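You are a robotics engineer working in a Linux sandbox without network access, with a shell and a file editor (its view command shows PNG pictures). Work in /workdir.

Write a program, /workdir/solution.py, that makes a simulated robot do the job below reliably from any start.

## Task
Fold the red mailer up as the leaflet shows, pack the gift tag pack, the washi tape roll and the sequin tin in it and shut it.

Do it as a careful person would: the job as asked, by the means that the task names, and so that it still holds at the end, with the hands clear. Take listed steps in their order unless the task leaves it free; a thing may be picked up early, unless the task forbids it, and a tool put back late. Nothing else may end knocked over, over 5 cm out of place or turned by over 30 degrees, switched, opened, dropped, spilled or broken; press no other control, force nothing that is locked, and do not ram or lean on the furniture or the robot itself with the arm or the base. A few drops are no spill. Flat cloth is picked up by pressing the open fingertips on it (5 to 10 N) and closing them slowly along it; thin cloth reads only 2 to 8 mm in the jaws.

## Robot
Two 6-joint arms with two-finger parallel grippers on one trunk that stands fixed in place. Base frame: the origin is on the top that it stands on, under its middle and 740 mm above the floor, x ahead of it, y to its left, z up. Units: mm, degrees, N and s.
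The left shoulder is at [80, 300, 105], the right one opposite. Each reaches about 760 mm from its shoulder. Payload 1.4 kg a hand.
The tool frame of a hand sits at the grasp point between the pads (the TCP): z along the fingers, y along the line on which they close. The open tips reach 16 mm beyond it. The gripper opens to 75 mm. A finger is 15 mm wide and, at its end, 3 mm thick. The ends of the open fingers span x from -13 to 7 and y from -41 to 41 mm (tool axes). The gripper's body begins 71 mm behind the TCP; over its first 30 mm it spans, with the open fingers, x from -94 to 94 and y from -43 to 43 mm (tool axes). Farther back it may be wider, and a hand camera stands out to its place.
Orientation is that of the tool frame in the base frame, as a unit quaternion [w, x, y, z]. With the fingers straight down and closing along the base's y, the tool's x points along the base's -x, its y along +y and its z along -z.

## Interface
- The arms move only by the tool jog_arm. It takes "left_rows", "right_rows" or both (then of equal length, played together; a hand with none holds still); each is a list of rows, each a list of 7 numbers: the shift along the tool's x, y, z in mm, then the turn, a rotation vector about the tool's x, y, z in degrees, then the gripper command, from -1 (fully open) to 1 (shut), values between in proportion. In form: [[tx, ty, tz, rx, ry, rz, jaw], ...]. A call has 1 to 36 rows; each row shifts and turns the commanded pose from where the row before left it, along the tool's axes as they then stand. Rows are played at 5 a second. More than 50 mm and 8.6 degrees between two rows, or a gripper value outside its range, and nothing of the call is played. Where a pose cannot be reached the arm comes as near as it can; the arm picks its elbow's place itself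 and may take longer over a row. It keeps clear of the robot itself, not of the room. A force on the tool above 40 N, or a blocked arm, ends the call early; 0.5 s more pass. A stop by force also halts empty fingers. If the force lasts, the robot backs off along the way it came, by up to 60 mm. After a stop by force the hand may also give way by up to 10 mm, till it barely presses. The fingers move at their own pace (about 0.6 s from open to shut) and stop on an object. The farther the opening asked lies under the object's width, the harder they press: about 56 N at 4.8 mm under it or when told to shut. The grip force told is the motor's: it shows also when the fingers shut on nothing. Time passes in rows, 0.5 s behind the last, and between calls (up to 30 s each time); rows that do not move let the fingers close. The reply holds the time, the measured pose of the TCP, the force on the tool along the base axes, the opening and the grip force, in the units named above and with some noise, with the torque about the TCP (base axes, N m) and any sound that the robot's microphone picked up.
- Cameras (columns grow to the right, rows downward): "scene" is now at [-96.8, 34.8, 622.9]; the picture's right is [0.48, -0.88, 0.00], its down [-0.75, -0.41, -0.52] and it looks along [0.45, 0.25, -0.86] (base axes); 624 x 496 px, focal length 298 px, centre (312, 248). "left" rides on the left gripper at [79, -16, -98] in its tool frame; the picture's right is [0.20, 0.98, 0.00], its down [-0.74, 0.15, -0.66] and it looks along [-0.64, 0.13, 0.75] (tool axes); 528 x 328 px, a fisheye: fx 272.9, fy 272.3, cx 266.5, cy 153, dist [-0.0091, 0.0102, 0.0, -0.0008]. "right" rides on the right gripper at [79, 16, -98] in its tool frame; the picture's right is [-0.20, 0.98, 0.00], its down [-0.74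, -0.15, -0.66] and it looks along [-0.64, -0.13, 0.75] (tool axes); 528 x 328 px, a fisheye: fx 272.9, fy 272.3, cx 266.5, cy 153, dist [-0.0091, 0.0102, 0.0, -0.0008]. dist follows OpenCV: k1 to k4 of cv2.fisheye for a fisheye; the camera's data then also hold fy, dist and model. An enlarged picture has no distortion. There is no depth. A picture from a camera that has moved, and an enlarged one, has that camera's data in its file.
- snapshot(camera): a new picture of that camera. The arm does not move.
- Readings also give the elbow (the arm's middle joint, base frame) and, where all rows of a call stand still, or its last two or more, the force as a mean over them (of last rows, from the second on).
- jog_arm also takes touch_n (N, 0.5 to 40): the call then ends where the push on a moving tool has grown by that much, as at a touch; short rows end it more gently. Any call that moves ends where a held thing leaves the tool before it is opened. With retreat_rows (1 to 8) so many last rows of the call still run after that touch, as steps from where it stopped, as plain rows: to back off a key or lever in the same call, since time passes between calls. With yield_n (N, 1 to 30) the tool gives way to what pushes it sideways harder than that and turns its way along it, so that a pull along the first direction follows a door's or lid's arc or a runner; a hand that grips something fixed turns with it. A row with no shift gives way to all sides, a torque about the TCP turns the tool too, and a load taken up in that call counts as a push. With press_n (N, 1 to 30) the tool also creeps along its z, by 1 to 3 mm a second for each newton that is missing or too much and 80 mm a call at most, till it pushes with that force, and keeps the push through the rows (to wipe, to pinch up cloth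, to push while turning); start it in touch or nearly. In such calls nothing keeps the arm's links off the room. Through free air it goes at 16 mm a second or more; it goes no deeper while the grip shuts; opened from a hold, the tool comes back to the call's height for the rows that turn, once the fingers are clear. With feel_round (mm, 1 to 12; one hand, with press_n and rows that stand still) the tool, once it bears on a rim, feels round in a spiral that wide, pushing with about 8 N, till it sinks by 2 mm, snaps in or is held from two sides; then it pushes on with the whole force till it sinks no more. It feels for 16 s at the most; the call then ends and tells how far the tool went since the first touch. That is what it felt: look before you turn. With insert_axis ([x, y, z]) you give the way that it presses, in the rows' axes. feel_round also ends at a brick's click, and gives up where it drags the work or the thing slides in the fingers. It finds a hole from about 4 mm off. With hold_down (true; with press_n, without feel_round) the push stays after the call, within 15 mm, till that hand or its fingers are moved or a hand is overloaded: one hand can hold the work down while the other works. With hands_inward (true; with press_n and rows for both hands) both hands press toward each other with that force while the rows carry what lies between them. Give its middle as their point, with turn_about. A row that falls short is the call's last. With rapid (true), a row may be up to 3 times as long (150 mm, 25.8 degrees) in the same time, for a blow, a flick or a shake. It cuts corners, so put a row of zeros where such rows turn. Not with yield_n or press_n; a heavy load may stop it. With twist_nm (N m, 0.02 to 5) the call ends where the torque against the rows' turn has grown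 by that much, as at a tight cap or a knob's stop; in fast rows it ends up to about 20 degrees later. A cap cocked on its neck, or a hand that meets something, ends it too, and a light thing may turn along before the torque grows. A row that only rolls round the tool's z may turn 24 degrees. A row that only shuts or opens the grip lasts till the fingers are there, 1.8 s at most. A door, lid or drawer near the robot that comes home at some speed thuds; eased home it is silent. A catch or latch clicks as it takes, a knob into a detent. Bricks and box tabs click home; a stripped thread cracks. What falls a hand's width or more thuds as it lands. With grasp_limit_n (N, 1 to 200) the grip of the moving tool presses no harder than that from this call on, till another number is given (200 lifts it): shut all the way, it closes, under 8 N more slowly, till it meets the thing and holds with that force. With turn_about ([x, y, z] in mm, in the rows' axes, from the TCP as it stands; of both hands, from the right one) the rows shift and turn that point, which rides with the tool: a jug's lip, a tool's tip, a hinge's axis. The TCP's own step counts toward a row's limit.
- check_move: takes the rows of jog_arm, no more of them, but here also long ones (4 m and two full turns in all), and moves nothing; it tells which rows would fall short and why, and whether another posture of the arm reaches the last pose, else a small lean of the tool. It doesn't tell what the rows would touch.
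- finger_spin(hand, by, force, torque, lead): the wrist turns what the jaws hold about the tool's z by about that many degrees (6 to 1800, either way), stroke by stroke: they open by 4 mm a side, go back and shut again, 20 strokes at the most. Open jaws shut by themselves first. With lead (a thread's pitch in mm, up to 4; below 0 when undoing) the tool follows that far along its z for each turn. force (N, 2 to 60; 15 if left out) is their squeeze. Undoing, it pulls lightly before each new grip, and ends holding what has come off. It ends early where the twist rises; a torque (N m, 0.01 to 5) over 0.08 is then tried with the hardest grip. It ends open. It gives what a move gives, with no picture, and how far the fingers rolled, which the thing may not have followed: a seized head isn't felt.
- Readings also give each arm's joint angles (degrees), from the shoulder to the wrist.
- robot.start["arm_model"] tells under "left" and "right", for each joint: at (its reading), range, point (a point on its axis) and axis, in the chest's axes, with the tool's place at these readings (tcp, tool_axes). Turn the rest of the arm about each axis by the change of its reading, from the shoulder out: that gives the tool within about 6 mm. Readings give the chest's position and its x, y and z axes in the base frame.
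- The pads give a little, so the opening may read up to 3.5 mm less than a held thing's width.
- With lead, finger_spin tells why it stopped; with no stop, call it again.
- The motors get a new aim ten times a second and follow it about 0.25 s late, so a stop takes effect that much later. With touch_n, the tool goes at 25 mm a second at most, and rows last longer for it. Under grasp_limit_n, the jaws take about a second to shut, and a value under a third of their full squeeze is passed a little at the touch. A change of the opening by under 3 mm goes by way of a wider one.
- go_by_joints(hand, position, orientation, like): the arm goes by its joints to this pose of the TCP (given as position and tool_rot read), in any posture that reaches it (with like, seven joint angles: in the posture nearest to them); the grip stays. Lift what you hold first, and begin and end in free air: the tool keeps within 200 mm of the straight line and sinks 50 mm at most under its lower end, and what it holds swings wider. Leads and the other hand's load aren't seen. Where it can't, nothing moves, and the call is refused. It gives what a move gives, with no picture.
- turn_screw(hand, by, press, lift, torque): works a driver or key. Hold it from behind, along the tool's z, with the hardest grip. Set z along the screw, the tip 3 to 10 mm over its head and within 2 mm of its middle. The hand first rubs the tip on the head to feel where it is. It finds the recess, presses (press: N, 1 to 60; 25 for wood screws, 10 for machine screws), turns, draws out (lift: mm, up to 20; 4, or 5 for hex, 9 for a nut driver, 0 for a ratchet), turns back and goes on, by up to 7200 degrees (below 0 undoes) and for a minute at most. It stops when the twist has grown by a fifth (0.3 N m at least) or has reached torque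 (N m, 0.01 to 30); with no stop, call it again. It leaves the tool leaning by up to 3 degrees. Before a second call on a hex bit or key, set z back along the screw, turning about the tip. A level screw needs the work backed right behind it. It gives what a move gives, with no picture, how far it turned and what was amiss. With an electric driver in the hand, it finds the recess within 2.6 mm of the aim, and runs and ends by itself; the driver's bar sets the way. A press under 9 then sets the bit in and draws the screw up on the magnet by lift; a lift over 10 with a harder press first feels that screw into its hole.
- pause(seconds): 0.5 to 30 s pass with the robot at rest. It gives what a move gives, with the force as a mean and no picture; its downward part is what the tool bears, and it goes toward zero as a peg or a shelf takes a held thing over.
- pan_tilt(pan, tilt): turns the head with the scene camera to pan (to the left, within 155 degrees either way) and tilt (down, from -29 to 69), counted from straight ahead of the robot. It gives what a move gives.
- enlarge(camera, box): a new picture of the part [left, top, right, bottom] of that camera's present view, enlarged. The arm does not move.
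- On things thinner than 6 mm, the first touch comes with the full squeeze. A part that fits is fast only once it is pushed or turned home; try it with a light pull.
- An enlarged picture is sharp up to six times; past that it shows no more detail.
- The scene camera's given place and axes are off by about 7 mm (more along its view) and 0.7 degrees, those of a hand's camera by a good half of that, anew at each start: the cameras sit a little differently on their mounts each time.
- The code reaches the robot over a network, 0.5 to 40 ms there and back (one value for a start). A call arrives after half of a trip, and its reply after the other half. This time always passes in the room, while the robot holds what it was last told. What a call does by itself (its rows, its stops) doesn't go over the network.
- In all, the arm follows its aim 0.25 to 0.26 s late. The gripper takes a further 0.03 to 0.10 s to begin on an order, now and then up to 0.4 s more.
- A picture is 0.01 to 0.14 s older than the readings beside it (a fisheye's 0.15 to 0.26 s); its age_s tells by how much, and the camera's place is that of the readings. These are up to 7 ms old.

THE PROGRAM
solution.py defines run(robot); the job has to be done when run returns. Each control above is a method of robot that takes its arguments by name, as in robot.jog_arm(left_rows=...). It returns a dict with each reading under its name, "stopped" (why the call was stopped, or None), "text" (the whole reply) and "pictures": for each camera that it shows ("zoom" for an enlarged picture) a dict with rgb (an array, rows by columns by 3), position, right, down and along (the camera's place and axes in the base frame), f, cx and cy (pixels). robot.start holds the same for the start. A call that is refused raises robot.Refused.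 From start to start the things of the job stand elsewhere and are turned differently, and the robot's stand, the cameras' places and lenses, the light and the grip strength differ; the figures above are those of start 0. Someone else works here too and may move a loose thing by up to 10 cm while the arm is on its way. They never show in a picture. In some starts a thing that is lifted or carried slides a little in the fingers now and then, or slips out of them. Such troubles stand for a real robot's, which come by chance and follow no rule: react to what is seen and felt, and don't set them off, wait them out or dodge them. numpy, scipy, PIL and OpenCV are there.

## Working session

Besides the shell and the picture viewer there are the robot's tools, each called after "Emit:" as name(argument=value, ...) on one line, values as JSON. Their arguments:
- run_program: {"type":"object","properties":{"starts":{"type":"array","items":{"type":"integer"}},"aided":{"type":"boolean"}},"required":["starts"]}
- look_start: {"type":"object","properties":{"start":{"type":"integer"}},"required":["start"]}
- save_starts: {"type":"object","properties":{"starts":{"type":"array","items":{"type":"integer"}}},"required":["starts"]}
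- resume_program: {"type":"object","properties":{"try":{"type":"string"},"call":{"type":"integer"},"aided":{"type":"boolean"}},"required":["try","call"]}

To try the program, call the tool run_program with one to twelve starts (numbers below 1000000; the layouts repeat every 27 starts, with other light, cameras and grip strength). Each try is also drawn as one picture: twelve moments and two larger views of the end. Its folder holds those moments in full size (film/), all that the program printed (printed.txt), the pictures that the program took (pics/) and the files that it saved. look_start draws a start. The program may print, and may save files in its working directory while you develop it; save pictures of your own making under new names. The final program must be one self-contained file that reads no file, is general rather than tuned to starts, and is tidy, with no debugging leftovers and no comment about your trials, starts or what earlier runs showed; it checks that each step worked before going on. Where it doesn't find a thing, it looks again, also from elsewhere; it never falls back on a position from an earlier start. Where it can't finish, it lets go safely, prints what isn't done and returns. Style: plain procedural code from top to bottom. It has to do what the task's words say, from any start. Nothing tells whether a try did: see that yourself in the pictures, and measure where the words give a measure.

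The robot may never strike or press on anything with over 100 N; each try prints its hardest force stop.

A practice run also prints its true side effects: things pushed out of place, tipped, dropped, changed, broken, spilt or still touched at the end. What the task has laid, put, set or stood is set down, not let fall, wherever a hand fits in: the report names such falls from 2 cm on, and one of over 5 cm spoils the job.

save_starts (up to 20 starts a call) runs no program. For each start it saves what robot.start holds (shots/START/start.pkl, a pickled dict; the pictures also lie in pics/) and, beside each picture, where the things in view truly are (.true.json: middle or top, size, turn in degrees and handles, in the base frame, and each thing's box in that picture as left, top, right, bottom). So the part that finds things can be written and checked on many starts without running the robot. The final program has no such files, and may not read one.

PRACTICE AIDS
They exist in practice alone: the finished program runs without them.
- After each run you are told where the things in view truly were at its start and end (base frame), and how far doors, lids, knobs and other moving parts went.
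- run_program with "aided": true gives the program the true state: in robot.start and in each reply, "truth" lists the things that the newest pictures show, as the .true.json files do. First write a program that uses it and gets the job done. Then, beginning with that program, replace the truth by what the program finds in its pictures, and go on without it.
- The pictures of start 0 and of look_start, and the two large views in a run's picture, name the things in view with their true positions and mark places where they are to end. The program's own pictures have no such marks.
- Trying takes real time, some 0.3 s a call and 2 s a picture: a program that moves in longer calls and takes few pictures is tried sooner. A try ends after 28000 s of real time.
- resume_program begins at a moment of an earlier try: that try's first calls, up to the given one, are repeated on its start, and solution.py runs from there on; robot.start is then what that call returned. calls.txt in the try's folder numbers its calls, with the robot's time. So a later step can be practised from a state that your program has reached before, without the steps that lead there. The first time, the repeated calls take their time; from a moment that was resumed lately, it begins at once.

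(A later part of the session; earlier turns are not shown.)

```bash
cd /workdir; cat my/main2.py
```

```text
BENCH = dict(x=275, y=0, yaw=270)
ITEMS = {'gift tag pack': (20, -2, 30), 'washi tape roll': (-11, 24, 40), 'sequin tin': (-35, -22, 18)}
LID_STATES = dict(lid=90, tuck=90, back=90), dict(lid=50, tuck=65), dict(lid=20, tuck=55)
DIPS = 0, -1.5, 1.5
TABLE = (-120, -750), (600, 750)


def attempts(what, count=3):
    yield from range(count)
    raise Unfinished(what)


def tried(step, *args):
    try:
        step(*args)
        return True
    except Setback as setback:
        print('setback:', setback); say('SETBACK', step.__name__, setback)
        clear_hands()
        return False


def go_home(*hands):
    play({h: joint_path(h, *home(h)) for h in hands or BASE})
    for hand in hands or BASE:
        settle(hand, 25, 2)


def clear_hands():
    for hand in sorted(BASE, key=lambda h: ('held', h) in S):
        if np.linalg.norm(S['cmd'][hand][0] - home(hand)[0]) > 25:
            for step in (unload, set_down, part_fingers, back_off, leave):
                with suppress(Setback):
                    step(hand)


def look(*outcomes):
    before = S['box']
    priors = [{**before, **outcome} for outcome in (*outcomes, {})]
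    spread = dict(x=8, y=8, yaw=3, **{wall: 3 for wall in ('front', 'back') if before.get(wall, 0) > 10})
    if any(('held', hand) in S for hand in BASE):
        spread.pop('front', None)
    spread.update({k: np.clip(abs(v - before.get(k, 0)) / 3, 6, 15) for outcome in outcomes for k, v in outcome.items()})
    for wide in (0, 1):
        view = close_up(np.vstack([rim_points(prior) for prior in priors]), 25 + 25 * wide)
        box = best_fit(view, priors, spread)
        if misfit(view, box) < 700:
            break
        spin = (priors[0]['yaw'] - before['yaw'] + 180) % 360 - 180
        on_the_way = lambda t: dict(yaw=before['yaw'] + t * spin, **{k: before[k] + t * (priors[0][k] - before[k]) for k in 'xy'})
        priors = [box] + [{**prior, **on_the_way(t)} for prior in (priors[0], before) for t in (0, 0.33, 0.67, 1)]
        spread = {**{k: 2 * v for k, v in spread.items()}, 'x': 35, 'y': 35, 'yaw': 15}
    S['box'] = {**box, 'yaw': (box['yaw'] + 30) % 360 - 30}
    looked(view, S['box'], misfit(view, box), wide)
    return S['box']


def look_across(hand, *outcomes):
    box, way = S['box'], SIDE[hand] * turn(UP, 20 * SIDE[hand]) @ axes(S['box'])[0]
    swing(hand, *pose_at(hand, inside(box, 0, 10, 150) - 200 * way, frame(lean(way, 43), -way)), jaw=-1)
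    wait(0.5)
    view = snap(hand)
    S['box'] = best_fit(view, [{**box, **outcome} for outcome in (*outcomes, {})], dict(x=3, y=3, yaw=1.5, back=3, lid=10, tuck=10))
    looked(view, S['box'], 0, 0, hand)
    return 181 - angle('back') - angle('lid')


def angle(panel):
    return S['box'].get(panel, 0)


def find_blank():
    for pan, tilt in [(15, 62), (-25, 62), (50, 60), (0, 45)]:
        score, box = locate_blank(head(pan, tilt))
        if score > 0.45:
            S['box'], quality = fit_edges(close_up(rim_points(box), 12), box, dict(x=30, y=30, yaw=15), (16, 10, 6, 3))
            say('blank', show(S['box']), '%.2f %.2f' % (score, quality), 'true', ts())
            return S['box']
    raise Unfinished('find the mailer')


def centre_blank():
    for _ in range(5):
        box = find_blank()
        goal = np.array([np.clip(box['x'] + 10, 215, 255), 10])
        if np.linalg.norm(goal - [box['x'], box['y']]) < 40:
            return
        tried(slide, box, goal)
        go_home()
    find_blank()


def calibrate():
    for _ in attempts('match the cameras to the arms', 2):
        scene = close_up(rim_points(S['box']), 12)
        pictures = {hand: [] for hand in BASE}
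        for hand, m in SIDE.items():
            for x, y, z, azimuth, tilt, roll in VIEWPOINTS:
                swing(hand, *pose_at(hand, [x, m * y, z], pointing(np.array([1., 0, 0]), m * azimuth, tilt, m * roll)), jaw=-1)
                wait(0.5)
                pictures[hand].append(snap(hand))
            go_home(hand)
        solved = solve_errors(S['box'], scene, pictures)
        if solved:
            break
        find_blank()
    S['box'], S['error'] = solved
    for hand in BASE:
        sync(hand)
    set_gauge(S['box']); say(S['error'])
    head(15, 62)


def raise_front():
    for attempt in attempts('raise the front wall', 7):
        if angle('front') > 17:
            return
        box = S['box']
        edge = inside(box, 0, -125, 0)
        hand = min(BASE, key=lambda h: np.linalg.norm(edge - BASE[h]))
        tried(flip, hand, box, 'front', 30 * np.sign(axes(box)[0] @ (BASE[hand] - edge)), 52, 4 + DIPS[attempt % 3])
        go_home()
        look({'front': 35})


def lies_at(goal, mm=25, degrees=12):
    box = S['box']
    return np.hypot(box['x'] - goal['x'], box['y'] - goal['y']) < mm and abs((box['yaw'] - goal['yaw'] + 180) % 360 - 180) < degrees


def turn_blank(hand, goal):
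    for _ in attempts('turn the blank', 4):
        if lies_at(goal, 28, 9):
            return
        raise_front()
        if tried(carry, hand, S['box'], goal):
            leave(hand)
        look({**goal, 'front': 42})


def raise_back(hand):
    for attempt in attempts('raise the back wall', 8):
        if angle('back') > 79:
            return
        if angle('back') < 15:
            tried(flip, hand, S['box'], 'tuck', 25 * SIDE[hand], 40, 5 + DIPS[attempt % 3])
            go_home()
            if look({'tuck': 15})['tuck'] < 3:
                continue
        tried(bend_back, hand, OTHER[hand])
        S['box'].update(lid=0, tuck=0)
        look({'back': 86, 'lid': 0, ('back ear', 1): -10, ('back ear', -1): -10}, {'back': 35})


def bend_back(hand, holder):
    pin_floor(S['box'], holder)
    box = look()
    if angle('back') < 15:
        lift_lid(box, hand)
        box = look({'back': 30, 'lid': 4, 'tuck': 0})
    else:
        swing(hand, *pose_at(hand, over_crease(box, hand, 290, 25), facing_crease(box, hand, 60)), jaw=1)
    if angle('back') > 15:
        crease_back(box, hand)
    go_home(hand)
    unpress(holder, 15)
    back_off(holder, 80)
    go_home(holder)


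def steady_front(hand):
    if ('held', hand) in S:
        return
    for _ in attempts('take hold of the front wall'):
        if tried(hold_wall, S['box'], hand, BENCH):
            S['box']['front'] = 83
            look(BENCH)
            if pinching(hand) and lies_at(BENCH):
                return
            let_go(hand)
        look({**BENCH, 'front': 45})


def turn_in_ear(hand, wall):
    ear = wall + ' ear', -SIDE[hand]
    for _ in attempts(f'fold a {wall} ear in'):
        if angle(ear) > 70:
            S['box'][ear] = 90
            return
        steady_front(OTHER[hand])
        tried(fold_ear, S['box'], hand, wall)
        look({ear: 97} if wall == 'front' else {ear: 88, 'back': angle('back') - 8})


def build_side(hand):
    box = S['box']
    (roll_side if angle(('outer', -SIDE[hand])) < 15 else catch_side)(box, hand)
    comb_side(box, hand)
    lock_side(box, hand)
    leave(hand)
    let_go(OTHER[hand])


def erect_side(hand):
    side = [(name, -SIDE[hand]) for name in ('outer', 'top', 'inner')]
    for attempt in attempts('lock a side wall', 4):
        steady_front(OTHER[hand])
        if angle('back') < 86:
            tried(square_back, S['box'], hand, 30 if attempt else 5)
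            look({'back': 86})
        steady_front(OTHER[hand])
        tried(build_side, hand)
        curled = dict(zip(side, (48, 42, 64)))
        look(dict(zip(side, (90, 90, 90)), front=85, back=88), {**curled, 'front': 55}, curled)
        if angle(side[0]) > 75:
            S['box'].update(zip(side, (90, 90, 90)))
            return


def spot_items(view):
    for name in S['to pack']:
        score, *place = locate_item(view, name, *TABLE)
        say('spot', name, '%.2f' % score, *place, true_item(name))
        if score > 0.5:
            S['seen'][name] = place


def search(name):
    if name not in S['seen']:
        go_home()
        spot_items(snap('scene'))
        spot_items(close_up(rim_points(S['box']), 25))
    if name not in S['seen']:
        way = axes(S['box'])[0]
        swing('left', *pose_at('left', inside(S['box'], -35, -30, 115), frame(-UP, -way)), jaw=-1)
        wait(0.5)
        spot_items(snap('left'))
        leave('left')
    for x, y in [*S['spots'], (220, 470), (220, -470), (70, 580), (70, -580)]:
        hand = 'left' if y > 0 else 'right'
        out = np.array([x, y, 0]) - BASE[hand]
        p = BASE[hand] + unit(out) * np.clip(np.linalg.norm(out), 230, 340) + 150 * UP
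        if name not in S['seen']:
            for roll in (90, -90):
                swing(hand, *pose_at(hand, p, leaning(hand, p, 5, roll)), jaw=-1)
                wait(0.5)
                spot_items(snap(hand))
            go_home(hand)
    return S['seen'].pop(name, None)


def in_box(p):
    return (abs((p - inside(S['box'], 0, 0, 0)) @ turn(UP, S['box']['yaw']))[:2] < [90, 60]).all()


def fetch(hand, name, p, yaw):
    x, y, tilt = ITEMS[name]
    p, R, yaw = hover(hand, name, p, yaw, min(tilt, 32))
    for other in [other for other in S['seen'] if yaw is not None and finger_room(p, R, other) < 7]:
        pick(hand, *hover(hand, other, *S['seen'].pop(other), 30)[:2])
        set_aside(S['box'], hand, other)
        p, R, yaw = hover(hand, name, *S['seen'].pop(name, (p, yaw)), min(tilt, 32))
    pick(hand, p, R)
    box = look()
    place(box, hand, x, y, tilt)
    if yaw is not None:
        nudge(box, hand, y + 12, tilt + 3)
    withdraw(box, hand)


def pack(name):
    for _ in attempts(f'pack the {name}', 5):
        place = search(name)
        if place and in_box(place[0]):
            return
        if place and tried(fetch, S.setdefault('packer', 'left' if place[0][1] > 0 else 'right'), name, *place):
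            look(); item_log(name)
            if not DRY: v = close_up(rim_points(S['box']), 25); c = inside(S['box'], 0, 0, 0); say('INBOX', name, locate_item(v, name, c[:2] - 100, c[:2] + 100, 19), true_item(name))
            return


def fold_wings():
    wings = [('wing', m) for m in (1, -1)]
    for _ in attempts('fold the lid wings', 4):
        if min(map(angle, wings)) < 42:
            tried(bend_wings, S['box'])
            look(dict.fromkeys(wings, 58))
        if min(map(angle, wings)) > 42:
            tried(crease_wings, S['box'])
            go_home()
            look(dict.fromkeys(wings, 93))
        if min(map(angle, wings)) > 84:
            S['box'].update(dict.fromkeys(wings, 93))
            return


def bend_tuck():
    for goal in [dict(x=285, y=-15, yaw=270)]:
        hold_box(S['box'], 'right', goal)
        fold_tuck(look(goal), 'left')
    go_home('left')
    goal = dict(x=268, y=-10, yaw=252)
    bring(look({'tuck': 52, 'back': 85}), 'right', goal)
    let_go('right')


def lid_opening():
    look(*LID_STATES)
    return look_across('left', *LID_STATES)


def close_lid():
    back_stop(S['box'], 'right')
    look()
    opening = look_across('left')
    if opening > 16:
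        shut(S['box'], 'left')
        go_home('left')
        opening = lid_opening()
    if opening <= 16:
        press_home(S['box'], 'left')
    go_home('left')
    back_off('right', 90)
    go_home('right')


def survey():
    S['seen'], S['to pack'] = {}, list(ITEMS)
    spot_items(prepare(S['robot'].start['pictures']['scene'], 'scene'))
    S['spots'] = [p[:2] for p, _ in S['seen'].values()]
    go_home()
    centre_blank()
    calibrate()
    S['turner'] = 'right' if S['box']['yaw'] <= 90 else 'left'; mark('calibrated')


def front_up():
    hand = S['turner']
    raise_front()
    turn_blank(hand, dict(x=272, y=97 * SIDE[hand], yaw=90 + 95 * SIDE[hand])); mark('sideways')


def back_up():
    hand = S['turner']
    raise_back(OTHER[hand])
    turn_blank(hand, dict(x=285, y=55 * SIDE[hand], yaw=90 + 138 * SIDE[hand]))
    turn_blank(hand, dict(x=280, y=0, yaw=270)); mark('benched')


def ears():
    for hand in BASE:
        if ('held', hand) in S:
            go_home(OTHER[hand])
            let_go(hand)
            look({'front': 50})
        turn_in_ear(hand, 'front')
        turn_in_ear(hand, 'back')
    mark('ears')


def side1(): erect_side('right'); mark('side1')
def side2(): erect_side('left'); mark('erected')


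def packing():
    for name in ITEMS:
        pack(name)
        S['to pack'].remove(name)
    go_home(); mark('packed')


def wings():
    fold_wings()
    for _ in attempts('fold the tuck flap'):
        tried(bend_tuck)
        if look(dict(x=268, y=-10, yaw=252, tuck=52))['tuck'] > 35:
            break
    mark('folded')


def close():
    for _ in attempts('shut the lid', 5):
        tried(close_lid)
        opening = lid_opening()
        go_home()
        if opening < 2.5:
            return


ALL = STAGES = 'survey front_up back_up ears side1 side2 packing wings close'


def job():
    for stage in (STAGES if STATE else ALL).split(): globals()[stage]()


def run(robot):
    begin(robot)
    try:
        job()
        print('done')
    except (Setback, Unfinished) as e:
        print('NOT DONE', e); say('NOT DONE', e)
        clear_hands()
    finally:
        dump()
```

```bash
cd /workdir; sed -n 1,380p my/ops.py
```

```text
def jaw_for(gap):
    return 1 - gap / 37.5


def home(hand):
    p = np.array([290., SIDE[hand] * 300, 120])
    return pose_at(hand, p, leaning(hand, p, 15))


def axes(box):
    B = turn(UP, box['yaw'])
    return B[:, 0], B[:, 1]


def pinching(hand):
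    return 1 < S['last'][hand + '_width'] < 6 or DRY


def back_off(hand, by=70):
    P, R = S['cmd'][hand]
    move(hand, [(P - by * R[:, 2], R)])


def reach(hand, p, R, jaw, by=70, tip=TIP):
    swing(hand, *pose_at(hand, p - by * R[:, 2], R, tip=tip), jaw=jaw)


def pad_of(R, facing, gap):
    return TIP - np.sign(R[:, 1] @ facing) * np.array([0, gap / 2, 0])


def slide(box, goal):
    p = inside(box, 0, 0, 3)
    hand = 'left' if p[1] > -60 else 'right'
    d = np.r_[goal - p[:2], 0]
    d *= min(1.7, 190 / np.linalg.norm(d))
    R = max((leaning(hand, p + d / 2, tilt) for tilt in (0, 8, 15)), key=lambda R: min(3, *(ik(hand, *pose_at(hand, q, R))[1] for q in (p + 50 * UP, p + d + 40 * UP))))
    reach(hand, p + 20 * UP, R, 1, 30)
    p = land(hand, p, R)
    st(hand, 'touch')
    move(hand, [pose_at(hand, p + d * k, R, -4 * UP + 4 * unit(d)) for k in (0, 0.5, 1)], step=12)
    st(hand, 'slid')
    S['held', hand] = p, R
    unpress(hand, 50)


def land(hand, p, R, tip=TIP):
    p = p * [1, 1, 0]
    move(hand, [pose_at(hand, p + 14 * UP, R, None, tip)])
    settle(hand, tries=1)
    move(hand, [pose_at(hand, p - 6 * UP, R, None, tip)], step=5)
    return p + tip_of(hand, tip)[2] * UP


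def flip(hand, box, flap, x, deg, dip):
    _, hinge, d, outline = PANELS[flap]
    edge = on({**box, flap: 0}, flap, x, d[1] * (outline @ d).max(), 0) * [1, 1, 0]
    inward = -turn(UP, box['yaw']) @ d
    tipped = lambda a, R: turn(cross(UP, inward), a) @ R
    anchor_at = edge + 74 * inward + 3 * UP

    def slack(R):
        return min(ik(hand, *pose_at(hand, anchor_at + h * UP, tipped(a, R), None, pad_of(R, -inward, 74)))[1] for a, h in [(-7, 30), (-7, 0), (deg / 2, 40), (deg, 0)])

    choices = [(turn(inward, aside) @ frame(-UP, s * cross(UP, inward)), abs(aside)) for aside in (0, 6, -6, 12, -12, 18, -18) for s in (1, -1)]
    R = max(choices, key=lambda c: min(slack(c[0]), 4) - c[1] / 100 + slack(c[0]) / 1000)[0]
    say('flip slack', slack(R), R[:, 2])
    pusher, anchor = pad_of(R, inward, 74), pad_of(R, -inward, 74)
    swing(hand, *pose_at(hand, edge - 9 * inward + 35 * UP, tipped(-7, R), None, pusher), jaw=jaw_for(74))
    p = land(hand, edge - 9 * inward, tipped(-7, R), pusher)
    move(hand, [pose_at(hand, p + k * inward, tipped(-7, R), -3 * UP + 1.5 * inward, pusher) for k in (0, 18)], step=5)
    st(hand, 'abut', pusher); expect(0, 'abut')
    p = tip_of(hand, pusher) + 74 * inward + 3 * UP
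    at = lambda a, n: pose_at(hand, p, tipped(a, R), 2 * inward - n * UP, anchor)
    move(hand, [at(-dip, 6), at(-dip, 16)], step=6)
    st(hand, 'anchored', anchor); st(hand, '', pusher)
    r = grip(hand, 1, 6, grasp_limit_n=12)
    gap = r[hand + '_width']
    p, anchor = p - (74 - gap) / 2 * inward, pad_of(R, -inward, gap)
    st(hand, 'squeezed', anchor); say(r[hand + '_finger_force'])
    try:
        for group in np.array_split(np.linspace(-2, deg, 24), 4):
            if S['last'][hand + '_width'] < 53 and not DRY:
                break
            move(hand, [at(a, 20) for a in group])
            st(hand, 'flip', anchor); expect(0, 'flip', **{flap: group[-1] + 4})
        else:
            wait(2)
            move(hand, [at(0.45 * deg, 20)], step=10)
    except Setback:
        pass
    R = measured(hand)[1]
    move(hand, [pose_at(hand, tip_of(hand, anchor) + 2 * UP, R, None, anchor)] * 3, jaw=-1, grasp_limit_n=200)
    anchor = pad_of(R, -inward, 75)
    move(hand, [pose_at(hand, p + 14 * UP, R, None, anchor), pose_at(hand, p + 45 * UP, R, None, anchor)], step=12)
    st(hand, 'flipped', anchor); expect(0, 'flipped', **{flap: deg / 2})


def pinch_front(hand, box, x, R):
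    angle = np.radians(box['front'])
    edge_y, edge_z = -61.5 - 64 * np.cos(angle), 1.5 + 64 * np.sin(angle)
    depth = min(26, edge_z - 7)
    p = inside(box, x, max(edge_y + 27, -88), edge_z - depth)
    reach(hand, p, R, -1, depth + 25)
    move(hand, [pose_at(hand, p + 12 * UP, R)])
    settle(hand, tries=1)
    move(hand, [pose_at(hand, p, R)], step=10)
    st(hand, 'astride'); expect(0, 'astride')
    grip(hand, 1, 5, grasp_limit_n=16)
    st(hand, 'closing')
    move(hand, [pose_at(hand, inside(box, x, -68, 66 - depth), R)], step=5)
    grip(hand, 1, 3, grasp_limit_n=200)
    st(hand, 'gripped'); expect(0, 'gripped', front=88)


def carry(hand, box, goal):
    ex, ey = axes(box)
    C0, C1 = inside(box, 0, 0, 0), inside(goal, 0, -10, 0)
    spin = (goal['yaw'] - box['yaw'] + 180) % 360 - 180

    def route(P, R):
        turns = [(t, turn(UP, t * spin)) for t in np.linspace(0, 1, 11)]
        return [(C0 + t * (C1 - C0) + Q @ (P - C0), Q @ R) for t, Q in turns]

    p = inside(box, 0, -80, 50)
    choices = [(turn(ey, aside) @ frame(-UP, s * ex), abs(aside)) for aside in (0, 10, -10, 20, -20) for s in (1, -1)]
    slack = lambda R: min(ik(hand, *pose)[1] for pose in route(*pose_at(hand, p, R)))
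    R = max(choices, key=lambda c: min(slack(c[0]), 6) - c[1] / 100 + slack(c[0]) / 1000)[0]
    pinch_front(hand, box, 24 * np.sign(ex @ (BASE[hand] - C0)), R)
    p = tip_of(hand)
    p = p + (-64 - (p - C0) @ ey) * ey + 4 * UP
    move(hand, route(*pose_at(hand, p, R)), step=20)
    settle(hand, tries=1)
    shift(hand, -4 * UP)
    st(hand, 'carried'); expect(0, 'carried', **goal)
    P, R = S['cmd'][hand]
    move(hand, [(P - 18 * turn(UP, spin) @ ey, R)] * 3, jaw=-1)
    back_off(hand, 40)
    st(hand, 'left'); expect(0, 'left', front=44)


def hold_wall(box, hand, goal):
    ex, ey = axes(box)
    m = -SIDE[hand]
    y = -61.5 - 32 * np.cos(np.radians(box['front']))
    p = on(box, 'floor', 35 * m, y, 22)
    R = tool(hand, p, lean(-m * ex, 32), ey)
    reach(hand, p, R, -1, 70)
    move(hand, [pose_at(hand, p, R)], step=15)
    settle(hand, tries=1)
    st(hand, 'astride'); expect(0, 'astride')
    R = turn(ex, 7) @ R
    move(hand, [pose_at(hand, p + (-64 - y) * 0.6 * ey + 4 * UP, R)] * 2, jaw=0)
    grip(hand, 1, 3, grasp_limit_n=16)
    grip(hand, 1, 2, grasp_limit_n=200)
    z = tip_of(hand)[2]
    p, R = on(goal, 'floor', 35 * m, -64.5, z), turn(UP, goal['yaw'] - box['yaw']) @ R
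    move(hand, [pose_at(hand, p + 6 * UP, R)], step=15)
    settle(hand, tries=1)
    move(hand, [pose_at(hand, p, R), pose_at(hand, p, R, -14 * UP)], step=10)
    S['held', hand] = p, R
    st(hand, 'held'); expect(0, 'held', front=83, **goal)


def fold_ear(box, hand, wall):
    ex, ey = axes(box)
    m, d = -SIDE[hand], PANELS[wall][2][1]
    ear = (wall + ' ear', m)
    spot = lambda a, r, off=0: on({**box, ear: a}, ear, m * (95 + r), d * 88, -off)
    R = frame(lean(-m * ex, 56), -ey) if d > 0 else tool(hand, spot(0, 40), lean(-m * ex, 54), ey)
    swung = lambda a: turn(UP, -m * (d > 0) * np.clip((a - 30) / 2.2, 0, 42)) @ R
    start = box.get(ear, 0)
    reach(hand, spot(start, 46, 16), R, 1, 60)
    move(hand, [pose_at(hand, spot(start, 46, 16), R)])
    settle(hand, tries=1)
    st(hand, 'by'); expect(0, 'by')
    for group in [(20, 45), (70, 95), (120, 148)]:
        move(hand, [pose_at(hand, spot(a, 42), swung(a), 3 * unit(spot(a, 42, -1) - spot(a, 42))) for a in group], step=8)
        st(hand, 'ear'); expect(0, 'ear', **{wall[0] + 'e_' + 'pm'[m < 0]: group[-1]})
    wait(5); st(hand, '5s')
    move(hand, [pose_at(hand, spot(a, r), swung(a)) for a, r in [(130, 46), (95, 50), (60, 60)]], step=15)
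    back_off(hand, 50)
    st(hand, 'free'); expect(0, 'free', **{wall[0] + 'e_' + 'pm'[m < 0]: 88})


def square_back(box, hand, seconds):
    ex, ey = axes(box)
    m = -SIDE[hand]
    R = frame(lean(-m * ex, 60), -ey)
    at = lambda x, y, z, F=None: pose_at(hand, on(box, 'floor', m * x, y, z), R, F)
    swing(hand, *at(135, 105, 55), jaw=1)
    move(hand, [at(80, 105, 36)], step=15)
    st(hand, 'behind'); expect(0, 'behind')
    move(hand, [at(80, 68, 40, -2 * ey), at(80, 66, 40, -5 * ey)], step=8)
    wait(seconds); st(hand, 'square'); expect(0, 'square', back=90)
    move(hand, [at(80, 66, 40), at(85, 88, 40), at(150, 88, 50)], step=8)
    st(hand, 'free'); expect(0, 'free', back=85)


def sideways(box, hand, tilt, forward=0):
    ex, ey = axes(box)
    return turn(ex, forward) @ frame(lean(SIDE[hand] * ex, tilt), -ey)


def upright_front(box, hand):
    ex, ey = axes(box)
    p, R = S['held', hand]
    p, R = S['held', hand] = p + 3 * ey, turn(ex, -8) @ R
    move(hand, [pose_at(hand, p, R), pose_at(hand, p, R, -14 * UP)], step=8)
    st(hand, 'upright'); expect(0, 'upright', front=90)


def roll_side(box, hand):
    holder, m = OTHER[hand], -SIDE[hand]
    held, square = S['held', holder]
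    pivot, Q = inside(box, -98 * m, 0, 0), turn(axes(box)[1], -9 * m)
    below = lambda x: pose_at(hand, inside(box, x * m, 0, 14), sideways(box, hand, 56))
    reach(hand, inside(box, 250 * m, 0, 14), sideways(box, hand, 56), 1, 30)
    move(holder, [pose_at(holder, held, square), pose_at(holder, pivot + Q @ (held - pivot) + 3 * UP, Q @ square)], step=8)
    move(hand, [below(250)])
    settle(hand, tries=1)
    st(hand, 'tilted')
    move(hand, [below(208)], step=10)
    st(hand, 'under'); expect(0, 'under')
    upright_front(box, holder)

    def at(o, t, i, tilt, forward, newtons, tip=TIP):
        shape = {**box, ('outer', m): o, ('top', m): t, ('inner', m): i}
        return pose_at(hand, on(shape, ('inner', m), 208 * m, -5, 0), sideways(box, hand, tilt, forward), newtons * fold(shape)['inner', m][0][:, 2], tip)

    for shapes in [[(20, 3, 5, 56, 0, 1), (40, 5, 10, 52, 0, 1)], [(62, 8, 12, 45, 5, 2), (82, 12, 18, 35, 12, 2)], [(85, 25, 30, 20, 20, 3), (85, 40, 45, 5, 25, 4)]]:
        move(hand, [at(*s) for s in shapes], step=8)
        o, t, i = shapes[-1][:3]
        st(hand, 'roll'); expect(0, 'roll', **{k + '_' + 'pm'[m < 0]: v for k, v in dict(outer=o, top=t, inner=i).items()})
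    for newtons in (7, 0):
        if abs((tip_of(hand) - inside(box, 0, 0, 0)) @ axes(box)[0]) < 85:
            break
        if not newtons:
            raise Setback('the side wall does not roll over')
        move(hand, [at(82, 12, 18, 35, 12, 2), at(85, 25, 30, 20, 20, newtons), at(85, 40, 45, 5, 25, newtons)], step=8); st(hand, 'again')
    for gap in (20, 40, 58):
        move(hand, [at(85, 40, 45, 0, 25, 4, pad_of(sideways(box, hand, 0, 25), m * axes(box)[0], gap))] * 2, jaw=jaw_for(gap))
    st(hand, 'open'); expect(0, 'open')


def catch_side(box, hand):
    m = -SIDE[hand]
    out, start = m * axes(box)[0], box['outer', m]
    upright_front(box, OTHER[hand])

    def at(angle, off, newtons=0):
        R = sideways(box, hand, np.clip(98 - angle, 0, 58), np.clip(angle - 55, 0, 25))
        p = on({**box, ('outer', m): angle}, ('outer', m), 148 * m, -5, 0)
        return pose_at(hand, p + off * out, R, -newtons * out, pad_of(R, -out, 72))

    swing(hand, *at(start, 60), jaw=jaw_for(72))
    move(hand, [at(start, 20)], step=15)
    settle(hand, tries=1)
    st(hand, 'by'); expect(0, 'by')
    for angle in np.linspace(start, 88, 4)[1:]:
        move(hand, [at(angle, 0, 2)], step=8)
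        st(hand, 'catch'); expect(0, 'catch', **{'outer_' + 'pm'[m < 0]: angle})


def comb_side(box, hand):
    m, R = -SIDE[hand], sideways(box, hand, 0, 25)
    for z, gap in [(55, 58), (40, 50), (30, 40), (24, 32)]:
        move(hand, [pose_at(hand, inside(box, 104 * m, -5, z), R, -3 * UP, pad_of(R, -m * axes(box)[0], gap))], step=5, jaw=jaw_for(gap))
        st(hand, 'comb'); expect(0, 'comb')


def lock_side(box, hand):
    at = lambda z: pose_at(hand, inside(box, -94 * SIDE[hand], -5, z), sideways(box, hand, 0, 25))
    clicks = S['clicks']
    for newtons in (6, 3, 12):
        move(hand, [at(24)], step=6)
        for _ in range(7):
            squeezed = grip(hand, 1, 3, grasp_limit_n=200)[hand + '_width']; st(hand, 'squeeze')
            if squeezed <= 11.5:
                break
            grip(hand, 1, 3, grasp_limit_n=5)
        if squeezed < 6 and not DRY:
            break
        grip(hand, 1, 3, grasp_limit_n=newtons)
        move(hand, [at(0)], step=3); st(hand, 'drag')
        grip(hand, jaw_for(14)); st(hand, 'eased')
        if DRY or S['clicks'] > clicks:
            break
        move(hand, [at(36)], step=8)
    expect(0, 'pinch', **{k + '_' + 'pm'[SIDE[hand] > 0]: 90 for k in ('outer', 'top', 'inner')})
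    grip(hand, jaw_for(36 if S['clicks'] > clicks else 70), grasp_limit_n=200)
    back_off(hand, 90)
    st(hand, 'done')


def unload(hand):
    R = S.pop(('held', hand), measured(hand))[1]
    move(hand, [pose_at(hand, tip_of(hand), R)], step=15)


def set_down(hand):
    if S.pop(('load', hand), False) and S['last'][hand + '_width'] > 12:
        shift(hand, -tip_of(hand)[2] * UP, step=5, touch_n=8)


def part_fingers(hand):
    width = S['last'][hand + '_width']
    if width > 0.8 or DRY:
        grip(hand, jaw_for(np.clip(width + 12, 40, 75)), grasp_limit_n=200); expect(0, 'parted', **({'front': 50} if abs(S['box'].get(('inner', 1), 0)) < 45 and S['box'].get('front', 0) > 70 else {}))


def let_go(hand):
    unload(hand)
    part_fingers(hand)
    leave(hand)


def leave(hand):
    p, R = tip_of(hand), S['cmd'][hand][1]
    p[2] = max(p[2], 105)
    away = [pose_at(hand, p + [0, 40 * SIDE[hand], 0], R), pose_at(hand, p + [-20, 170 * SIDE[hand], 0], R)]
    move(hand, [spaced(hand, *pose) for pose in dense(S['cmd'][hand], away, 30)], step=44)
    swing(hand, *home(hand))


def pin_floor(box, hand):
    ey = axes(box)[1]
    p = inside(box, 10 * SIDE[hand], -15, 3)
    R = tool(hand, p, lean(ey, 43), ey)
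    reach(hand, p + 12 * UP, R, 1, 80)
    press(hand, p, R, 18, 4 * ey)
    st(hand, 'hold'); expect(0, 'hold')


def over_crease(box, hand, r, angle):
    return on({**box, 'back': angle}, 'back', 15 * SIDE[hand], 61.5 + r, 0)


def facing_crease(box, hand, tilt):
    ey = axes(box)[1]
    return frame(lean(-ey, tilt), tool(hand, over_crease(box, hand, 260, 5), lean(-ey, 55), UP)[:, 0])


def lift_lid(box, hand):
    pad = pad_of(facing_crease(box, hand, 55), UP, 40)
    below = lambda r, z, tilt: pose_at(hand, over_crease(box, hand, r, 0) + z * UP, facing_crease(box, hand, tilt), None, pad)
    swing(hand, *below(258, 40, 58), jaw=jaw_for(40))
    level = np.clip(58 * np.sin(np.radians(box['tuck'])) - 4, 9, 16)
    move(hand, [below(258, level, 60)])
    settle(hand, tries=1)
    st(hand, 'level', pad)
    move(hand, [below(222, level + 2, 62)], step=8)
    st(hand, 'under', pad); expect(0, 'under', lid=8)

    def at(back, lid, tuck):
        p = on({**box, 'back': back, 'lid': lid, 'tuck': tuck}, 'tuck', 15 * SIDE[hand], 280)
        return pose_at(hand, p, facing_crease(box, hand, 90 - back - lid - tuck))

    move(hand, [at(4, 8, 14)], step=12)
    grip(hand, 1, 3)
    st(hand, 'pinched'); expect(0, 'pinched', back=5, lid=15, tuck=6)
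    for back, lid, tuck in [(25, 12, 0), (50, 10, -5), (75, 8, -22)]:
        move(hand, [at(back - short, lid, tuck) for short in (14, 7, 0)], step=20)
        st(hand, 'arc'); expect(0, 'arc', back=back, lid=lid, tuck=tuck)
    move(hand, [at(60, 10, -12), at(48, 10, -5), at(35, 10, 0)], step=20)
    grip(hand, jaw_for(30), 2)
    back_off(hand, 45)
    st(hand, 'off'); expect(0, 'off', back=38, lid=8, tuck=0)


def crease_back(box, hand):
    def at(r, angle, tilt, aside=0, newtons=0):
        R = turn(UP, SIDE[hand] * aside) @ facing_crease(box, hand, tilt)
        return pose_at(hand, over_crease(box, hand, r, angle), R, newtons * fold({**box, 'back': angle})['back'][0][:, 2])

    move(hand, [at(280, 20, 62, 5), at(265, 12, 66, 10), at(215, 13, 70, 15)], step=25, jaw=1)
    st(hand, 'low'); expect(0, 'low', back=25, lid=0)
    move(hand, [at(205, 35, 78, 20), at(195, 54, 80, 20)], step=20)
```

```bash
cd /workdir; sed -n 381,700p my/ops.py
```

```text
    st(hand, 'lifted'); expect(0, 'lifted', back=54)
    move(hand, [at(140, 54, 80, 20), at(90, 52, 76, 18), at(54, 50, 70, 12)], step=15)
    st(hand, 'down'); expect(0, 'down', back=52)
    for angle, tilt, newtons in [(70, 64, 5), (90, 60, 5), (115, 55, 6), (135, 48, 7), (147, 42, 9), (159, 37, 14)]:
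        move(hand, [at(48, angle, tilt, 0, newtons)], step=8)
        st(hand, 'over'); expect(0, 'over', back=angle, lid=5)
    wait(8); st(hand, 'dwell')
    move(hand, [at(52, 115, 52), at(55, 85, 58), at(75, 55, 60), at(140, 30, 55)], step=15)
    st(hand, 'free'); expect(0, 'free', back=80)


def inside(box, x, y, z):
    return on(box, 'floor', x, y, z)


def finger_room(p, R, other):
    at, yaw = S['seen'][other]
    fingers = np.array([p + side * R[:, 1] + along * unit(R[:, 0] * [-1, -1, 0]) for side in (40, -40) for along in (-20, -6, 8)])
    offset = abs((fingers - at) @ turn(UP, yaw or 0))[:, :2]
    return np.linalg.norm(offset, axis=1).min() - 25 if yaw is None else np.linalg.norm(np.maximum(offset - [40, 25], 0), axis=1).min()


def grasp_for(hand, p, yaw, tilt):
    out = unit((p - BASE[hand]) * [1, 1, 0])
    ways = [turn(UP, a) @ out for a in range(-90, 91, 15)] if yaw is None else [turn(UP, yaw + a)[:, 0] for a in (0, 180)]

    def merit(R):
        P = pose_at(hand, p, R)[0]
        gaps = [finger_room(p, R, other) - 8 for other in S['seen'] if yaw is None]
        return min(room(hand, P, R), room(hand, P - 85 * R[:, 2], R), 6, *gaps) + 2 * R[:, 2] @ out

    return max((frame(lean(d, t), -d) for d in ways for t in (tilt, tilt - 10, tilt - 20)), key=merit)


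def hover(hand, name, p, yaw, tilt):
    for _ in range(4):
        reach(hand, p, grasp_for(hand, p, yaw, tilt), -1, 85)
        wait(0.5)
        view, before = snap(hand), p
        S['seen'].update(items_around(view, p))
        keep('hover', hand, view, name=name)
        if name not in S['seen']:
            break
        p, yaw = S['seen'].pop(name)
        R = grasp_for(hand, p, yaw, tilt)
        if np.linalg.norm(p - before) < 15 and R[:, 0] @ S['cmd'][hand][1][:, 0] > 0.9:
            return p, R, yaw
    raise Setback(f'the {name} is not under the hand')


def holding(hand):
    width = S['last'][hand + '_width']
    if not 38 < width < 58 and not DRY:
        raise Setback('nothing in the fingers')
    return width


def pick(hand, p, R):
    move(hand, [pose_at(hand, p + 22 * UP, R)])
    settle(hand, tries=1)
    move(hand, [pose_at(hand, p - 4 * UP, R)], step=7)
    say('down', tip_of(hand), force(hand))
    if tip_of(hand)[2] > p[2] + 11:
        raise Setback('a finger came down on something')
    move(hand, [pose_at(hand, np.r_[p[:2], tip_of(hand)[2] + 3], R)])
    grip(hand, 1, 5, grasp_limit_n=20)
    say('gripped', tip_of(hand), S['last'][hand + '_width'])
    holding(hand)
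    S['load', hand] = True
    move(hand, [pose_at(hand, p + 32 * UP, R)], step=15)


def placing(box, hand, x, y, z, tilt):
    ey = axes(box)[1]
    return pose_at(hand, inside(box, -SIDE[hand] * x, y, z), frame(lean(ey, tilt), -ey))


def place(box, hand, x, y, tilt):
    at = lambda x, y, z, more=0: placing(box, hand, x, y, z, tilt + more)
    over = min(y, 0) - 25
    swing(hand, *at(190, over, 42))
    holding(hand); expect(0, 'beside')
    move(hand, [at(175, over, 95), at(x, over, 95)])
    expect(0, 'above')
    move(hand, [at(x, y - 5, 75, 4)])
    settle(hand, tries=1)
    holding(hand); expect(0, 'above')
    move(hand, [at(x, y, 28)], step=15)
    settle(hand, tries=1); st(hand, 'low')
    move(hand, [at(x, y, 6)], step=6)
    y, tilt = y + 14, tilt + 5
    move(hand, [at(x, y, 4)] * 2, step=4)
    st(hand, 'down')
    del S['load', hand]
    grip(hand, jaw_for(S['last'][hand + '_width'] + 12 if S['last'][hand + '_width'] > 38 else 60), grasp_limit_n=200)
    expect(0, 'open')
    move(hand, [at(x, y, 30), at(x, y - 3, 52)], step=10)


def set_aside(box, hand, name):
    spots = [inside(box, -SIDE[hand] * x, y, 3) for x, y in [(215, 20), (160, 20), (165, -60)]]
    p = max(spots, key=lambda p: min([110, *(np.linalg.norm(p - at) for at, _ in S['seen'].values())]))
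    R = placing(box, hand, 0, 0, 0, 27)[1]
    swing(hand, *pose_at(hand, p + 40 * UP, R))
    holding(hand)
    move(hand, [pose_at(hand, p - 2 * UP, R)], step=7)
    del S['load', hand]
    grip(hand, -1, grasp_limit_n=200)
    move(hand, [pose_at(hand, p + 50 * UP, R)])
    S['seen'][name] = p, None


def nudge(box, hand, y, tilt):
    at = lambda x, z: placing(box, hand, x, y, z, tilt)
    move(hand, [at(-20, 50)], step=10, jaw=1)
    settle(hand, tries=1)
    move(hand, [at(-20, 15)], step=8)
    st(hand, 'before'); expect(0, 'before')
    move(hand, [at(19, 15)], step=6)
    settle(hand, tries=1)
    st(hand, 'nudged'); expect(0, 'nudged')
    move(hand, [at(8, 16), at(8, 52)], step=10)


def withdraw(box, hand):
    P, R = S['cmd'][hand]
    ex, ey = axes(box)
    P = P + 25 * UP - 8 * ey
    out = P + 25 * UP - (20 + max(0, (P - inside(box, 0, 0, 0)) @ ey)) * ey
    move(hand, [(P, R), (out, R), (out - SIDE[hand] * 190 * ex, R)])


def hold_box(box, hand, goal):
    ex, ey = axes(box)
    m = -SIDE[hand]
    p = inside(box, 45 * m, -63, 42)
    R = tool(hand, p, lean(-m * ex, 32), ey)
    swing(hand, *pose_at(hand, inside(box, 220 * m, -85, 105), R), jaw=jaw_for(50))
    move(hand, [pose_at(hand, inside(box, 80 * m, -68, 100), R)])
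    move(hand, [pose_at(hand, p, R)], step=15)
    settle(hand, tries=1)
    grip(hand, 1, grasp_limit_n=200)
    S['held', hand] = p, R
    bring(box, hand, goal)


def bring(box, hand, goal):
    p, R = inside(goal, -45 * SIDE[hand], -63, 42), turn(UP, goal['yaw'] - box['yaw']) @ S['held', hand][1]
    move(hand, [pose_at(hand, p + 2 * UP, R)], step=15)
    settle(hand, tries=1)
    move(hand, [pose_at(hand, p, R, -8 * UP)] * 2, step=10)
    S['held', hand] = p, R
    st(hand, 'held'); expect(0, 'held', **goal)


def wing_spot(box, hand, angle, r, off=0):
    m = -SIDE[hand]
    return on({**box, ('wing', m): angle}, ('wing', m), m * (87 + r), 192, -off)


def bend_wings(box):
    ex = axes(box)[0]
    now = {h: box.get(('wing', -SIDE[h]), 0) for h in BASE}

    def at(hand, angle, r=30):
        R = turn(UP, SIDE[hand] * angle) @ frame(lean(SIDE[hand] * ex, 55), -UP)
        return pose_at(hand, wing_spot(box, hand, angle, r, -1.5), R)

    play({h: joint_path(h, *at(h, now[h], 100)) for h in BASE}, dict.fromkeys(BASE, jaw_for(56)))
    both(lambda h: at(h, now[h]), step=20)
    settle_both()
    st('left', 'astride'); expect(0, 'astride')
    both(*[S['cmd'].get] * 4, jaw=1, grasp_limit_n=25)
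    st('left', 'pinched'); st('right', '')
    for goal in (dict(left=122, right=35), dict(left=56, right=122), dict(left=58, right=58)):
        both(*[lambda h, t=t: at(h, now[h] + t * (goal[h] - now[h])) for t in np.linspace(0, 1, 11)[1:]], step=15)
        now = goal
        st('left', 'bent'); st('right', ''); expect(0, 'bent', wing_m=now['left'], wing_p=now['right'])
    both(*[S['cmd'].get] * 2, jaw=jaw_for(40), grasp_limit_n=200)
    both(lambda h: at(h, now[h], 85), lambda h: at(h, 20, 125))
    st('left', 'free'); expect(0, 'free')


def crease_wings(box):
    ex, ey = axes(box)
    R = {h: frame(lean(SIDE[h] * ex, 72), -UP) for h in BASE}
    start = {h: box.get(('wing', -SIDE[h]), 0) for h in BASE}

    def at(hand, angle, r, gap, newtons=0, off=0):
        return pose_at(hand, wing_spot(box, hand, angle, r) - off * SIDE[hand] * ex, R[hand], newtons * SIDE[hand] * ex, pad_of(R[hand], ey, gap))

    tips = lambda tag, gap: [st(h, tag, pad_of(R[h], ey, gap)) for h in BASE]
    play({h: joint_path(h, *at(h, start[h], 38, 62, 0, 45)) for h in BASE}, dict.fromkeys(BASE, jaw_for(62)))
    both(lambda h: at(h, start[h], 38, 62, 0, 16), step=15)
    settle_both()
    tips('by', 62); expect(0, 'by')
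    for angles in [(75, 90), (100, 112)]:
        both(*[lambda h, a=a: at(h, a, 38, 62, 3) for a in angles], step=6)
        tips('pushed', 62); expect(0, 'pushed', wing_m=angles[-1], wing_p=angles[-1])
    for angle, gap in [(130, 42), (146, 30), (162, 18)]:
        both(*[lambda h: at(h, angle, 41, gap, 3)] * 3, step=6, jaw=jaw_for(gap), grasp_limit_n=14)
        tips('over', gap); expect(0, 'over', wing_m=angle, wing_p=angle)
    wait(4); tips('4s', gap)
    for angle, r, gap in [(150, 40, 24), (136, 38, 31), (118, 34, 35)]:
        both(*[lambda h: at(h, angle, r, gap)] * 2, step=6, jaw=jaw_for(gap), grasp_limit_n=200)
        tips('easing', gap)
    both(lambda h: at(h, 90, 30, gap), lambda h: at(h, 90, 30, gap, 0, 14), step=5)
    tips('eased', gap)
    both(lambda h: at(h, 90, 30, gap, 0, 70), step=20)
    tips('free', gap); expect(0, 'free', wing_m=92, wing_p=92)


def fold_tuck(box, hand):
    m = -SIDE[hand]
    ex, ey = axes(box)
    p = on(box, 'tuck', 55 * m, 278)
    R = frame(lean(-m * ex, 66), -UP)

    def at(lid, tuck, F=None):
        shape = {**box, 'lid': lid, 'tuck': tuck}
        return pose_at(hand, on(shape, 'tuck', 55 * m, 278), turn(ex, box['back'] + lid + tuck - 90) @ R, F)

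    reach(hand, p, R, jaw_for(60), 60)
    move(hand, [pose_at(hand, p, R)], step=15)
    settle(hand, tries=1)
    grip(hand, 1)
    st(hand, 'pinched'); expect(0, 'pinched')
    for group in [[(-4, 15), (-8, 30), (-12, 50)], [(-16, 70), (-20, 90), (-22, 104)]]:
        move(hand, [at(*a) for a in group], step=10)
        st(hand, 'tuck'); expect(0, 'tuck', lid=group[-1][0], tuck=group[-1][1])
    wait(5); st(hand, '5s')
    move(hand, [at(-12, 80), at(0, 52)], step=12)
    grip(hand, jaw_for(40)); back_off(hand, 60)
    st(hand, 'free'); expect(0, 'free', lid=0, tuck=50)


def pointing(way, azimuth, tilt, roll):
    d = turn(UP, azimuth) @ way
    return frame(lean(d, tilt), turn(lean(d, tilt), roll) @ -d)


def back_stop(box, hand):
    ex, ey = axes(box)
    m = -SIDE[hand]
    R = pointing(-m * ex, 35 * m, 63, 50 * m)
    at = lambda x, y, z, F=None: pose_at(hand, inside(box, m * x, y, z), R, F)
    swing(hand, *at(115, 105, 55), jaw=1)
    expect(0, 'beside')
    move(hand, [at(46, 84, 38)])
    settle(hand, tries=1)
    move(hand, [at(46, 63 + 38 * np.cos(np.radians(box['back'])), 38)], step=6)
    st(hand, 'behind'); expect(0, 'behind')


def shut(box, hand):
    s = SIDE[hand]
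    ex, ey = axes(box)
    leant = lambda tilt, aside: turn(ex, tilt) @ frame(lean(s * ex, aside), -s * ex)

    x, y, _ = inside(box, 0, 38 * np.cos(np.radians(box['back'])), 0)
    square = {**box, 'x': x, 'y': y, 'back': 90}

    def astride(lid, tuck, tilt, aside, widest):
        shape, R = {**(box if lid < 8 else square), 'lid': lid, 'tuck': tuck}, leant(tilt, aside)
        p, n = on(shape, 'tuck', 40 * s, 283 if lid < 30 else 287 if tuck < 100 else 284, -2), fold(shape)['lid'][0][:, 2]
        gap = min(widest, (on(shape, 'lid', 0, 200, 0) - p) @ n / (turn(ex, tilt) @ ey @ n))
        return pose_at(hand, p, R, fold(shape)['tuck'][0][:, 2], pad_of(R, ey, widest if tuck < 100 else gap)), widest if tuck < 100 else gap

    def on_lid(lid, tilt, gap, newtons, off=0):
        R = leant(tilt, 10)
        return pose_at(hand, on({**square, 'lid': lid}, 'lid', 35 * s, 208, -off), R, -newtons * UP, pad_of(R, -ey, gap))

    ajar = box.get('lid', 0)
    (P, R), gap = astride(ajar, box['tuck'], 12, np.clip(42 - 0.4 * ajar, 24, 42), 60)
    swing(hand, P + 25 * UP - 125 * s * ex, R, jaw=jaw_for(gap))
    move(hand, [(P + 25 * UP, R), (P + 12 * UP, R)])
    settle(hand, tries=1)
    st(hand, 'over'); expect(0, 'over')
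    for lid, tuck, *hold in [(10, 66, 10, 38, 60), (24, 70, 8, 32, 60), (38, 72, 10, 26, 60), (38, 95, 10, 24, 52), (38, 122, 10, 22, 60),
                             (50, 124, 21, 14, 60), (61, 124, 30, 10, 60)]:
        if lid < min(ajar, 38):
            continue
        pose, gap = astride(max(lid, ajar), tuck, *hold)
        move(hand, [pose, pose], step=5, jaw=jaw_for(gap))
        if lid in (24, 50):
            settle(hand, tries=1)
        st(hand, 'lower', pad_of(pose[1], ey, gap)); expect(0, 'lower', back=90, lid=max(lid, ajar), tuck=tuck)
        if tuck == 72 and measured(hand)[0][2] > pose[0][2] + 14:
            raise Setback('the finger missed the tuck flap')
    for lid, tilt, gap in [(70, 30, 40), (74, 12, 43), (79, 0, 57), (84, -4, 72)]:
        move(hand, [on_lid(lid, tilt, gap, 3)] * 2, step=5, jaw=jaw_for(gap))
        st(hand, 'enter', pad_of(R, -ey, gap)); expect(0, 'enter', lid=lid, tuck=98)
    move(hand, [on_lid(91, -4, gap, 10)], step=5)
    st(hand, 'shut', pad_of(R, -ey, gap)); expect(0, 'shut', lid=90, tuck=90)
    wait(2)
    move(hand, [on_lid(90, -4, gap, 0), on_lid(90, 0, gap, 0, 35)], step=10)
    st(hand, 'off')


def press_home(box, hand):
    ex, ey = axes(box)
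    R = turn(ex, 35) @ frame(lean(SIDE[hand] * ex, 10), -SIDE[hand] * ex)
    at = lambda y, z, F=None: pose_at(hand, inside(box, 40 * SIDE[hand], y, z), R, F)
    swing(hand, *at(-92, 105), jaw=1)
    move(hand, [at(-92, 48)], step=20)
    settle(hand, tries=1)
    move(hand, [at(-65, 48)], step=6)
    stop = S['cmd'][OTHER[hand]]
    play({hand: [at(-63, 48, n * ey) for n in (2, 4, 6, 6)], OTHER[hand]: [pose_at(OTHER[hand], *stop, -n * ey, 0 * TIP) for n in (1, 2, 4, 4)]})
    st(hand, 'squared'); expect(0, 'squared')
    play({hand: dense(S['cmd'][hand], [at(-68, 48), at(-88, 48), at(-88, 95)], 15), OTHER[hand]: [stop]})
    press(hand, inside(box, 30 * SIDE[hand], -40, 70), R, 10)
    st(hand, 'pressed'); expect(0, 'pressed')
    unpress(hand, 55)
```

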